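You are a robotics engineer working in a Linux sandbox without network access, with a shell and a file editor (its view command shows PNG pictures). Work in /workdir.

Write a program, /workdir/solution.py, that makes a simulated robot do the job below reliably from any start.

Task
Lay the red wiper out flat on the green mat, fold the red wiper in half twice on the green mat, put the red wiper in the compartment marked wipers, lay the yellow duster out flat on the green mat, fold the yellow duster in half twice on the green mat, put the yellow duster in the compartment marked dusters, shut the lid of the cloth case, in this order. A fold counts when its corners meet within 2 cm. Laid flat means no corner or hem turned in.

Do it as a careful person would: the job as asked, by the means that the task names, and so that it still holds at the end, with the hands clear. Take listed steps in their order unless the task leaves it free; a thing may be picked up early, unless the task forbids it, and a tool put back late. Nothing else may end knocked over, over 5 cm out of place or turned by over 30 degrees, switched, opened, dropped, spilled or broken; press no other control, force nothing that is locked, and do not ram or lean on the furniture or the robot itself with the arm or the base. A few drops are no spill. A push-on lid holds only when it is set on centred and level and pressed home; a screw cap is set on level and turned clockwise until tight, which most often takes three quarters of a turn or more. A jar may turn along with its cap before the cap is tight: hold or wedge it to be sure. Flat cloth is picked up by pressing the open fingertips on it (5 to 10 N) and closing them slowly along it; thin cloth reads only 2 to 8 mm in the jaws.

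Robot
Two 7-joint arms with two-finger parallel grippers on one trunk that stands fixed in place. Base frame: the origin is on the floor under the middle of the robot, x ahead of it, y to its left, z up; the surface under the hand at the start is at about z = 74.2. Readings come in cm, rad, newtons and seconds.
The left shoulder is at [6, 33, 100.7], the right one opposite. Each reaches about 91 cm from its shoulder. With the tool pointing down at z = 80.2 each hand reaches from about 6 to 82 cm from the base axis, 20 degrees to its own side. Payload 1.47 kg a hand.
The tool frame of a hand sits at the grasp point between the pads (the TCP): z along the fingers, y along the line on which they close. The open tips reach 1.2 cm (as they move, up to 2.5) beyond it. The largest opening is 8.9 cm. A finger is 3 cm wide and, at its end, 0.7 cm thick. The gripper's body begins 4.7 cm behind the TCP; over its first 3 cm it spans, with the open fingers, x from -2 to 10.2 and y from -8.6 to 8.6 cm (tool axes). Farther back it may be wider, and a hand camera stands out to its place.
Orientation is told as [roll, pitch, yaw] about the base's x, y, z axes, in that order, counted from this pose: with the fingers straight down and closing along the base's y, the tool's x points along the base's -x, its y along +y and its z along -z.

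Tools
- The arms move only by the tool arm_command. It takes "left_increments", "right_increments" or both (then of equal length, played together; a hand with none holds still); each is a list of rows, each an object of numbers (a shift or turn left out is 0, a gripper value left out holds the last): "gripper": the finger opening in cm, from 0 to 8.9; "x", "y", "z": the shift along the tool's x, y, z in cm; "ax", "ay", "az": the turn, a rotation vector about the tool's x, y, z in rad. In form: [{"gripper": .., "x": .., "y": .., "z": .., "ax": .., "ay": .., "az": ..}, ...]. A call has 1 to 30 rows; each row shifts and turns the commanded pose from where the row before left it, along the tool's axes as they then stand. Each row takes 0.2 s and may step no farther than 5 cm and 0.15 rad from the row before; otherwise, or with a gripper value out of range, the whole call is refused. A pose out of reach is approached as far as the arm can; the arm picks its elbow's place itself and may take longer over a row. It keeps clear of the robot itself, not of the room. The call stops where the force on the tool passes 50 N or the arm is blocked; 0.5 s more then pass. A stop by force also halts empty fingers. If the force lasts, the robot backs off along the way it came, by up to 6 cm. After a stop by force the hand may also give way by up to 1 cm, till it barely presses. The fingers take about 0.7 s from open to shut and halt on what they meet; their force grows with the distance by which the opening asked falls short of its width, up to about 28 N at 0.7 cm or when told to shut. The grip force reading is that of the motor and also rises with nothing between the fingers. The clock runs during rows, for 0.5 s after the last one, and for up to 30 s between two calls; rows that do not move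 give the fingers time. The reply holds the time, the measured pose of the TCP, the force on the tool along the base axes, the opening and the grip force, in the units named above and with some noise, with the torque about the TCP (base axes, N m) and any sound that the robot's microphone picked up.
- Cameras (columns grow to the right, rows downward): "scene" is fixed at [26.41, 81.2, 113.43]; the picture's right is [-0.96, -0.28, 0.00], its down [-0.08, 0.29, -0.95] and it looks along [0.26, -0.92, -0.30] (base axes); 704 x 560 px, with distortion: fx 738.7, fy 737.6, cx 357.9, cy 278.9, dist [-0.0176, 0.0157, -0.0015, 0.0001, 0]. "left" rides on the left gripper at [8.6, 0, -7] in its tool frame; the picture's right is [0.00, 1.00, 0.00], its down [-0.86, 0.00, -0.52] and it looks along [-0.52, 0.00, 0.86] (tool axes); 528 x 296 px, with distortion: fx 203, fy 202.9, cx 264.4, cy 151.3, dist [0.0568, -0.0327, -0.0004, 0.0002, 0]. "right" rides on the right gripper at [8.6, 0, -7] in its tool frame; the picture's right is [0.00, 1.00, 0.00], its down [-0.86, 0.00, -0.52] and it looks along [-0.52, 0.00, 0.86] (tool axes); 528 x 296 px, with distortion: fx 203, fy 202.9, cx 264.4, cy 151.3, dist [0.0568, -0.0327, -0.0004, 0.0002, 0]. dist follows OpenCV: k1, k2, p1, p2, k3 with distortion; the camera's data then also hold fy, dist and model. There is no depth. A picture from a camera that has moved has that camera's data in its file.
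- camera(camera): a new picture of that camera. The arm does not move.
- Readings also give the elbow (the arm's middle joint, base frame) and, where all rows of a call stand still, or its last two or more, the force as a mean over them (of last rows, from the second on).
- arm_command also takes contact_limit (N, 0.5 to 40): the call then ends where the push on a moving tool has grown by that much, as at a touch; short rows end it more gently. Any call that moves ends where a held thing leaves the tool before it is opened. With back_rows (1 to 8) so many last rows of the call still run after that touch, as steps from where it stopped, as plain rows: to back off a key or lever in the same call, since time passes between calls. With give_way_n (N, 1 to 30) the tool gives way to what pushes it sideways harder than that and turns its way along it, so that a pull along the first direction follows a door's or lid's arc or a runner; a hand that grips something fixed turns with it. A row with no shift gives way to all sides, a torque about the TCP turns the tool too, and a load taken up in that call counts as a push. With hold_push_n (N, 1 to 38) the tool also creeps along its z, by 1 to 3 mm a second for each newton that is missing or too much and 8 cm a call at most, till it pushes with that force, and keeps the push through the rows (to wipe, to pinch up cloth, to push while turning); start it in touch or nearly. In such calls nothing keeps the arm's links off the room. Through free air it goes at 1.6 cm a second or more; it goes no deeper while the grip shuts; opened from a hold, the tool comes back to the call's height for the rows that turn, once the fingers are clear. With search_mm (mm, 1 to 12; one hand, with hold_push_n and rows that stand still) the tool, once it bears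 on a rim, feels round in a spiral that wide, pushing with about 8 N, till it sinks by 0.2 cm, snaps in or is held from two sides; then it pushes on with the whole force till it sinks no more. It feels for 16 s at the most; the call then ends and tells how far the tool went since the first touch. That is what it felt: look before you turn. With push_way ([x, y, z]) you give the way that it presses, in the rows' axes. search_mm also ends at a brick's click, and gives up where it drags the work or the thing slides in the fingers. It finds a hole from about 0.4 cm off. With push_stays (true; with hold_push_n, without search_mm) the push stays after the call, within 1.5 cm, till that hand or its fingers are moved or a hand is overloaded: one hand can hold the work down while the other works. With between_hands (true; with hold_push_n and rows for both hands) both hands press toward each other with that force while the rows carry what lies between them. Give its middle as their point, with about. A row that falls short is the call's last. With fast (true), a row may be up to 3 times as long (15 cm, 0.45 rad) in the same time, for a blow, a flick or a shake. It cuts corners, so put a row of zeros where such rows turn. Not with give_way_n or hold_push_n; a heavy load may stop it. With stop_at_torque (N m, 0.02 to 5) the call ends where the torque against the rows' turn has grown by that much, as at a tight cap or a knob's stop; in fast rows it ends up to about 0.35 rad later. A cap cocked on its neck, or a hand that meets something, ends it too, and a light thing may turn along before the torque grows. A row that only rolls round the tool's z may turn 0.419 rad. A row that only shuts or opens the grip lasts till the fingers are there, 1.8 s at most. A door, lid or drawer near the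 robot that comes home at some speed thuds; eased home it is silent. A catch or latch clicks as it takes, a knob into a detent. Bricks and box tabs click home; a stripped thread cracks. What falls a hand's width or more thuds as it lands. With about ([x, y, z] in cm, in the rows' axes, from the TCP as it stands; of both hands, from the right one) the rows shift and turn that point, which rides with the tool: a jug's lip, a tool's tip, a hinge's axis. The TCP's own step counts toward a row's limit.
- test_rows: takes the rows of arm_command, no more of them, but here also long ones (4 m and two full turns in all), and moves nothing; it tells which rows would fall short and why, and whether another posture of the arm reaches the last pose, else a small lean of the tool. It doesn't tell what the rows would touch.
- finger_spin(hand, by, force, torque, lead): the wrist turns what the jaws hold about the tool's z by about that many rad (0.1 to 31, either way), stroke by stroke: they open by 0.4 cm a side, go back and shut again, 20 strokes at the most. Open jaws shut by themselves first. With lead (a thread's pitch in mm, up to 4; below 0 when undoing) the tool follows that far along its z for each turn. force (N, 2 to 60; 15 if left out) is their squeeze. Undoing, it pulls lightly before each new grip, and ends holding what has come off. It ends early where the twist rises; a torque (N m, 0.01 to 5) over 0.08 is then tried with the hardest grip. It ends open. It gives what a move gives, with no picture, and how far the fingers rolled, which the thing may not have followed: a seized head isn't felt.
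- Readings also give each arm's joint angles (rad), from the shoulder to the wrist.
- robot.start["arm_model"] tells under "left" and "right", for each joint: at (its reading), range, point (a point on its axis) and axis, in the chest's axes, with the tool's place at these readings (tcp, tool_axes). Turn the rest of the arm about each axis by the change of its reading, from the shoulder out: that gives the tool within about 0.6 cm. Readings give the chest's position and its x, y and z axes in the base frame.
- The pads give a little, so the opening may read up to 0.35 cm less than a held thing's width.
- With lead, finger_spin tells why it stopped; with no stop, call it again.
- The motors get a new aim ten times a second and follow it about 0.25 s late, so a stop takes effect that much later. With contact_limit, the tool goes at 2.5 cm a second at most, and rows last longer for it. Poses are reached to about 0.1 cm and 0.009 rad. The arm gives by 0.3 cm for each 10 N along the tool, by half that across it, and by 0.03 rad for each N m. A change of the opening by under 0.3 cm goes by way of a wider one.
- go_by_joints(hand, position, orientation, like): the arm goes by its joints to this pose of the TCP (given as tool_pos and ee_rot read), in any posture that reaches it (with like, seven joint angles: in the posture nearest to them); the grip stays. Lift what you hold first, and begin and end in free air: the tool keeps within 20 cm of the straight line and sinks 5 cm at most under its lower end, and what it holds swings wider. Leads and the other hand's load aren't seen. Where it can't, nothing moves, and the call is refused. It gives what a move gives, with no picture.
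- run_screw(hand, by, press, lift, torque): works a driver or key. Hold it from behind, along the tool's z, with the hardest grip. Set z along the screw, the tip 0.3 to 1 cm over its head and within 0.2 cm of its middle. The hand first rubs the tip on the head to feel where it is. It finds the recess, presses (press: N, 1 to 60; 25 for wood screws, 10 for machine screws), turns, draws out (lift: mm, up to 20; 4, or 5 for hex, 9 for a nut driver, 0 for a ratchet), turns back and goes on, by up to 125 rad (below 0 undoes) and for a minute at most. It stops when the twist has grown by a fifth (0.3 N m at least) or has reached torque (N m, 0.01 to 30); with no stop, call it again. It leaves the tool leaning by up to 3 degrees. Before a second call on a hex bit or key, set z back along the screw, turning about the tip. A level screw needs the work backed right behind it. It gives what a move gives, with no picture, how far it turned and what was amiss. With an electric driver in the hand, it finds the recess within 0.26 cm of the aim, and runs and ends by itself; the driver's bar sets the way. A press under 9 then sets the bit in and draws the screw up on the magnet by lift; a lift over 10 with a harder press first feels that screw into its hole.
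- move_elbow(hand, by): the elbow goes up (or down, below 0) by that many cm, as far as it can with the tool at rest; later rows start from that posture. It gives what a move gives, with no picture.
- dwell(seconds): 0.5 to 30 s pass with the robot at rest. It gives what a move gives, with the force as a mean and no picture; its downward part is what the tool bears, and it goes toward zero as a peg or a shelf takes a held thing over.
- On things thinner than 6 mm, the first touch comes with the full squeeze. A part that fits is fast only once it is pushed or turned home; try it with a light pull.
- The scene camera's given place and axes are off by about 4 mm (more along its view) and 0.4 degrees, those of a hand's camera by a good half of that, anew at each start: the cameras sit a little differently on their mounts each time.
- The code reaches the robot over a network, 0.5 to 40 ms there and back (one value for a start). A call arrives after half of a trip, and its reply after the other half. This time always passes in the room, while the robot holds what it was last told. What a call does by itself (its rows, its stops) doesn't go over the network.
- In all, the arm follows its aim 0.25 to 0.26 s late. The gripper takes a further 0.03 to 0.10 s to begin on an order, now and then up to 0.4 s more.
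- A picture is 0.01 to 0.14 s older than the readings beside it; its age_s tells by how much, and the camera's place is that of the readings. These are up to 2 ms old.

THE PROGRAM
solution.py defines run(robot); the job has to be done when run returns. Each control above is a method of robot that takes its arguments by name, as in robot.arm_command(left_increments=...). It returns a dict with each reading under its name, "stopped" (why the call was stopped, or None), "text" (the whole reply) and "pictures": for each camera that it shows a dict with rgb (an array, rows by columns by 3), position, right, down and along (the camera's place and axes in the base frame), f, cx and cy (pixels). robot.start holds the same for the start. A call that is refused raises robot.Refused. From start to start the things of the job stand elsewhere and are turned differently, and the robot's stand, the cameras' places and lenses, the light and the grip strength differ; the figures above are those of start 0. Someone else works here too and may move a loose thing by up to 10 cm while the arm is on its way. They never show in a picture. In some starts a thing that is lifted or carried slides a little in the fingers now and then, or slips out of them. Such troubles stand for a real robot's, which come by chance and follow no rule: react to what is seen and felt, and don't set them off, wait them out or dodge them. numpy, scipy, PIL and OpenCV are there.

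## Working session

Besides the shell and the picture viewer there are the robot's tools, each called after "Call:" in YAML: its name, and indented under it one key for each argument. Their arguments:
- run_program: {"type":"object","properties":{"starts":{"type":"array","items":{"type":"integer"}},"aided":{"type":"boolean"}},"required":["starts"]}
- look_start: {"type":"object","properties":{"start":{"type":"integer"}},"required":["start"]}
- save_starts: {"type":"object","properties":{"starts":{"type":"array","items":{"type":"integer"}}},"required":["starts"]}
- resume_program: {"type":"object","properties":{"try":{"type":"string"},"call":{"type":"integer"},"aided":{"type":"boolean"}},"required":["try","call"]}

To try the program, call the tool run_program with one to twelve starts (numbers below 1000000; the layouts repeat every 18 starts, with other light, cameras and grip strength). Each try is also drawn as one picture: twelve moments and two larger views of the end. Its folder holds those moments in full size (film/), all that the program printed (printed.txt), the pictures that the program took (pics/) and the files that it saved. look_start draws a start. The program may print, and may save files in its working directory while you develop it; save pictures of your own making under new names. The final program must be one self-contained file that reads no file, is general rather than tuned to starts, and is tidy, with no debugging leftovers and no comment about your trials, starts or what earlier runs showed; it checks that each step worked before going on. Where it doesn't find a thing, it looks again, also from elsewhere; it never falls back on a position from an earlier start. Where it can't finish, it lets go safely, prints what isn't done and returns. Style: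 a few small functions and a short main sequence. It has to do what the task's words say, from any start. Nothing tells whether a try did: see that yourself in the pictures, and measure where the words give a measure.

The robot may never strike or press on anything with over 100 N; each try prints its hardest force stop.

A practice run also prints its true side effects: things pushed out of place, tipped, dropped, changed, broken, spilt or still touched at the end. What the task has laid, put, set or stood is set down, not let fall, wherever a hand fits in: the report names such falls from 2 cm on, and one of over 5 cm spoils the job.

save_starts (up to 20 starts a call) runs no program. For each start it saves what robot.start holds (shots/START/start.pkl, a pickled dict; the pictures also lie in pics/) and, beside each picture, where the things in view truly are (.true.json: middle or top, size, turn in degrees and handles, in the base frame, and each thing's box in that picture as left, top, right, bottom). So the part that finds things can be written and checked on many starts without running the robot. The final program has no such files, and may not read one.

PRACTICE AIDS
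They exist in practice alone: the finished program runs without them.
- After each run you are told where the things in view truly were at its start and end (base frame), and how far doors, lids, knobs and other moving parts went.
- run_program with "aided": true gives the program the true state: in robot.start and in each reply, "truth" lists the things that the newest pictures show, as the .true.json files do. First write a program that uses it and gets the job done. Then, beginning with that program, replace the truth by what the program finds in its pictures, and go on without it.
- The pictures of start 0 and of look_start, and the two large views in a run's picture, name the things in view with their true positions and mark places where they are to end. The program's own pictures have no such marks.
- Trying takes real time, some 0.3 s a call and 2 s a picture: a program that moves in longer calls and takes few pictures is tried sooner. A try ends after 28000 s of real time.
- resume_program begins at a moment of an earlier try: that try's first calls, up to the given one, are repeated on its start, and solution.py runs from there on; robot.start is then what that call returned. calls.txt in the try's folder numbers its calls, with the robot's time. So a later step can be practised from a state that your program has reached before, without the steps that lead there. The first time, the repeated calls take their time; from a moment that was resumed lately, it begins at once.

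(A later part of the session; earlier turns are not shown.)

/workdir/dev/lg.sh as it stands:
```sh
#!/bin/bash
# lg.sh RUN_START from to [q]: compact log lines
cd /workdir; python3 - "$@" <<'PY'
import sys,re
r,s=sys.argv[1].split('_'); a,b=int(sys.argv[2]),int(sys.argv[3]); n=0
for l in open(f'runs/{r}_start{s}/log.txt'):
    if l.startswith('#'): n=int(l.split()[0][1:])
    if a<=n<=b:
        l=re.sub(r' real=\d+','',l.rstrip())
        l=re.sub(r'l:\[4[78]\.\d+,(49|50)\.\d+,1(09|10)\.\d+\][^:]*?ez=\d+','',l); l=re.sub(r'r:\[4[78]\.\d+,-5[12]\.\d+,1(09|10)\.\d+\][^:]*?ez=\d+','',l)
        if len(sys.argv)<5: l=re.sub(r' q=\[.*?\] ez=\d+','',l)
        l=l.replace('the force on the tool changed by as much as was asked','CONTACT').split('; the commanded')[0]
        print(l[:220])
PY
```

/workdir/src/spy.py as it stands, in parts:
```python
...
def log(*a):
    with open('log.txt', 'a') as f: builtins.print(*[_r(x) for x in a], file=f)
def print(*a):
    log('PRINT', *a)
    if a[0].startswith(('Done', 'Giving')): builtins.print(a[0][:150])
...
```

```bash
cd /workdir; cat > dev/ev.py <<'EOF'
# ev.py RUN : one line per fold cycle
import re,sys,glob
for d in sorted(glob.glob(f'/workdir/runs/{sys.argv[1]}_start*'),key=lambda d:int(d.split('start')[1])):
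    L=open(d+'/log.txt').read().split('\n'); out=None; w=''; n=t=0
    for l in L:
        m=re.match(r'#(\d+) t=([\d.]+)',l)
        if m: n,t=m.group(1),float(m.group(2))
        if l.count(' w=')==2: w='/'.join(re.findall(r' w=([\d.]+)',l))
        if l.startswith('VARIANT'): var=''.join(k[0]+v for k,v in re.findall(r"'(\w+)': '?([\w.]+)",l))
        if l.startswith('>> fold_first'): out=[d.split('start')[1],f'#{n} t{t:.0f}',var if 'var' in dir() else '']; step='1'
        if out is None: continue
        if l.startswith('>> fold_second'): out.append('|2')
        if l.startswith('>> stow'): out.append('|S')
        if l.startswith('>> fold_down') and '|2' in out: out.append('w'+w)
        if l.startswith('>> take_by'): step='take'; k=0
        if step=='take' and l.startswith('#'):
            k+=1
            if k==7: out.append('w'+w); step=''
        m=re.match(r'== find_cloth area=(\d+).*mid=(\[.*?\]).*size=\[(.*?)\]',l)
        if m: out.append(f"[{' '.join(f'{float(x):.1f}' for x in m.group(3).split(','))}]")
        if l.startswith(('FAILED','PRINT the','CRASH')): out.append(l[:75]); print(*out); out=None
        elif l.startswith(('>> put_away','>> shut_lid')): print(*out); out=None
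    if out: print(*out)
EOF
python3 dev/ev.py 027; grep -h MOUNT runs/027_start*/log.txt | sed 's/MOUNT \[[^]]*\]//' | tr '\n' ';'
```

```text
0 #287 t627 t0r0 [14.7 14.5 31.2 29.6] FAILED the corners of the first fold do not meet
0 #349 t764 t1r0 [14.4 14.6 31.0 30.2] FAILED the corners of the first fold do not meet
0 #516 t1141 t0r1 [14.8 14.7 30.4 30.2] w0.25/0.22 [14.9 14.8 30.9 29.9] FAILED the corners of the first fold do not meet
1 #87 t200 t0r1 [14.8 14.7 29.8 30.3] w0.25/0.24 [14.8 14.8 29.9 29.8] |2 w0.19/0.2 [16.2 16.0 13.9 14.7] |S [16.1 16.1 13.9 14.9] w0.21/0.32 [10.3 14.4 17.7 18.2] FAILED the packet's corners do not meet
2 #195 t430 t1r0 [14.7 14.7 29.9 29.5] |2 w0.19/0.29 [15.6 14.8 15.0 15.4] |S [15.8 14.8 14.9 15.4] w0.24/0.48 [7.6 13.3 21.2 12.6] FAILED the packet's corners do not meet
3 #122 t281 t1r1 [14.7 14.9 30.2 29.4] w0.23/0.27 [14.8 14.7 30.2 29.3] |2 FAILED a move was stopped (stopped in row 13 (left hand): the held thing le
3 #202 t471 t0r0 [14.9 14.7 29.8 29.4] |2 w0.21/0.35 [15.9 16.6 14.3 14.6] FAILED the packet's corners do not meet
3 #400 t940 t1r0 [14.9 14.6 30.1 29.3] |2 w0.28/0.22 [16.2 15.1 14.9 12.6] FAILED the packet's corners do not meet
3 #515 t1200 t0r1 [14.7 14.8 30.0 29.7] w0.22/0.26 [14.8 14.8 30.1 29.9] |2 w0.19/0.28 [15.5 16.0 14.5 14.8] |S [15.3 16.0 14.4 14.8] w1.16/0.18 [13.9 14.1 14.0 15.1] FAILED the packet does not lie within its compartment
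4 #119 t260 t0r1 [14.7 15.0 30.5 29.8] w0.23/0.25 [14.8 14.9 30.4 29.2] |2 w0.2/0.23 [15.8 15.0 14.9 15.0] |S [15.6 14.9 14.9 14.9] w0.33/0.33 [16.1 16.1 14.7 15.1]
7 #106 t237 t0r0 [14.7 15.0 30.6 30.2] |2 w0.21/0.29 [17.7 15.5 14.4 16.5] FAILED the packet's corners do not meet
7 #277 t632 t1r0 [14.7 14.3 30.4 29.9] |2 w0.28/0.23 [16.6 15.5 14.3 14.5] FAILED the packet's corners do not meet
7 #410 t949 t0r1 [14.8 14.7 30.9 29.8] FAILED the corners of the first fold do not meet
7 #450 t1041 t1r1 [14.8 14.7 30.5 30.1] w0.33/0.24 [14.9 14.8 30.4 29.9] |2 w0.27/0.21 [16.5 15.9 15.3 14.3] |S [16.2 15.6 15.1 14.4] w0.46/0.24 [15.4 14.7 15.2 16.8] FAILED the packet's corners do not meet
8 #115 t264 t1r1 [14.8 14.6 29.8 29.7] w0.25/0.26 [14.6 14.7 30.1 29.4] |2 w0.3/0.24 [15.7 15.3 12.8 14.8] FAILED the packet's corners do not meet
9 #127 t281 t1r0 [14.7 15.0 30.5 30.2] |2 w0.2/0.28 [11.4 0.0 0.5 17.2] FAILED the packet's corners do not meet
9 #227 t517 t0r1 [14.8 14.9 30.7 30.6] FAILED the corners of the first fold do not meet
9 #306 t695 t1r1 FAILED a move was stopped (stopped in row 6 (right hand): the held thing le
9 #317 t718 t0r0 [15.0 15.1 30.5 29.9] |2 w0.22/0.27 [15.9 17.0 14.9 14.9] FAILED the packet's corners do not meet
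9 #615 t1376 t1r0 [14.9 14.9 30.3 30.0] |2 w0.2/0.37 [15.2 15.7 14.6 15.1] |S [15.1 15.6 14.4 15.2] w0.39/0.49 [15.2 15.3 14.8 15.4]
10 #127 t289 t0r0 [14.9 14.7 29.6 29.3] |2 w0.2/0.46 [15.1 15.8 14.6 13.8] |S [15.1 15.9 14.7 13.8] w0.36/0.48 [15.0 14.2 15.2 14.9]
13 #95 t216 t0r1 [14.8 14.7 30.3 29.9] w0.24/0.25 [14.8 15.0 30.2 30.0] |2 w0.22/0.26 [15.3 14.0 14.7 15.1] |S [15.1 14.0 14.7 15.0] w0.4/0.34 [14.8 13.7 14.6 14.8]
14 #113 t251 t1r0 [14.6 14.6 30.2 29.7] |2 w0.24/0.26 [15.7 14.4 13.2 14.9] |S [15.6 14.4 13.2 14.9] w0.18/0.28 [11.3 14.1 16.9 14.1] FAILED the packet's corners do not meet
15 #146 t338 t1r1 [14.7 14.8 30.2 30.0] w0.22/0.23 [14.9 14.9 30.1 29.6] |2 w0.21/0.19 [17.9 14.7 15.0 19.4] FAILED the packet's corners do not meet
15 #297 t693 t0r0 [14.8 14.8 30.5 29.3] |2 w0.16/1.04 [16.6 14.7 14.4 16.9] FAILED the packet's corners do not meet
15 #417 t976 t1r0 [14.7 14.4 29.8 29.4] |2 FAILED a move was stopped (stopped in row 3 (left hand): the held thing lef
15 #492 t1146 t0r1 [14.3 14.1 30.0 30.0] w0.27/0.25 [14.1 14.6 30.1 29.6] |2 w0.19/0.28 [15.9 15.1 14.3 14.3] |S [15.9 15.0 14.2 14.3] w0.31/1.03 [14.4 16.3 13.3 11.3] FAILED the packet's corners do not meet
 [58.76, -14.05] [58.7, -14.0, 74.2]; [53.77, -8.98] [53.8, -9.0, 74.2]; [53.7, -4.05] [53.7, -4.0, 74.2]; [58.65, -4.0] [58.8, -4.0, 74.2]; [53.76, 1.11] [53.7, 1.0, 74.2]; [48.72, -13.98] [48.8, -14.0, 74.2]; [43.77, 11.01] [43.8, 11.0, 74.2]; [43.87, -13.93] [43.8, -14.0, 74.2]; [53.84, -9.02] [53.8, -9.0, 74.2]; [48.76, -3.96] [48.8, -4.0, 74.2]; [48.72, -8.99] [48.8, -9.0, 74.2]; [58.79, -14.06] [58.8, -14.0, 74.2];
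```

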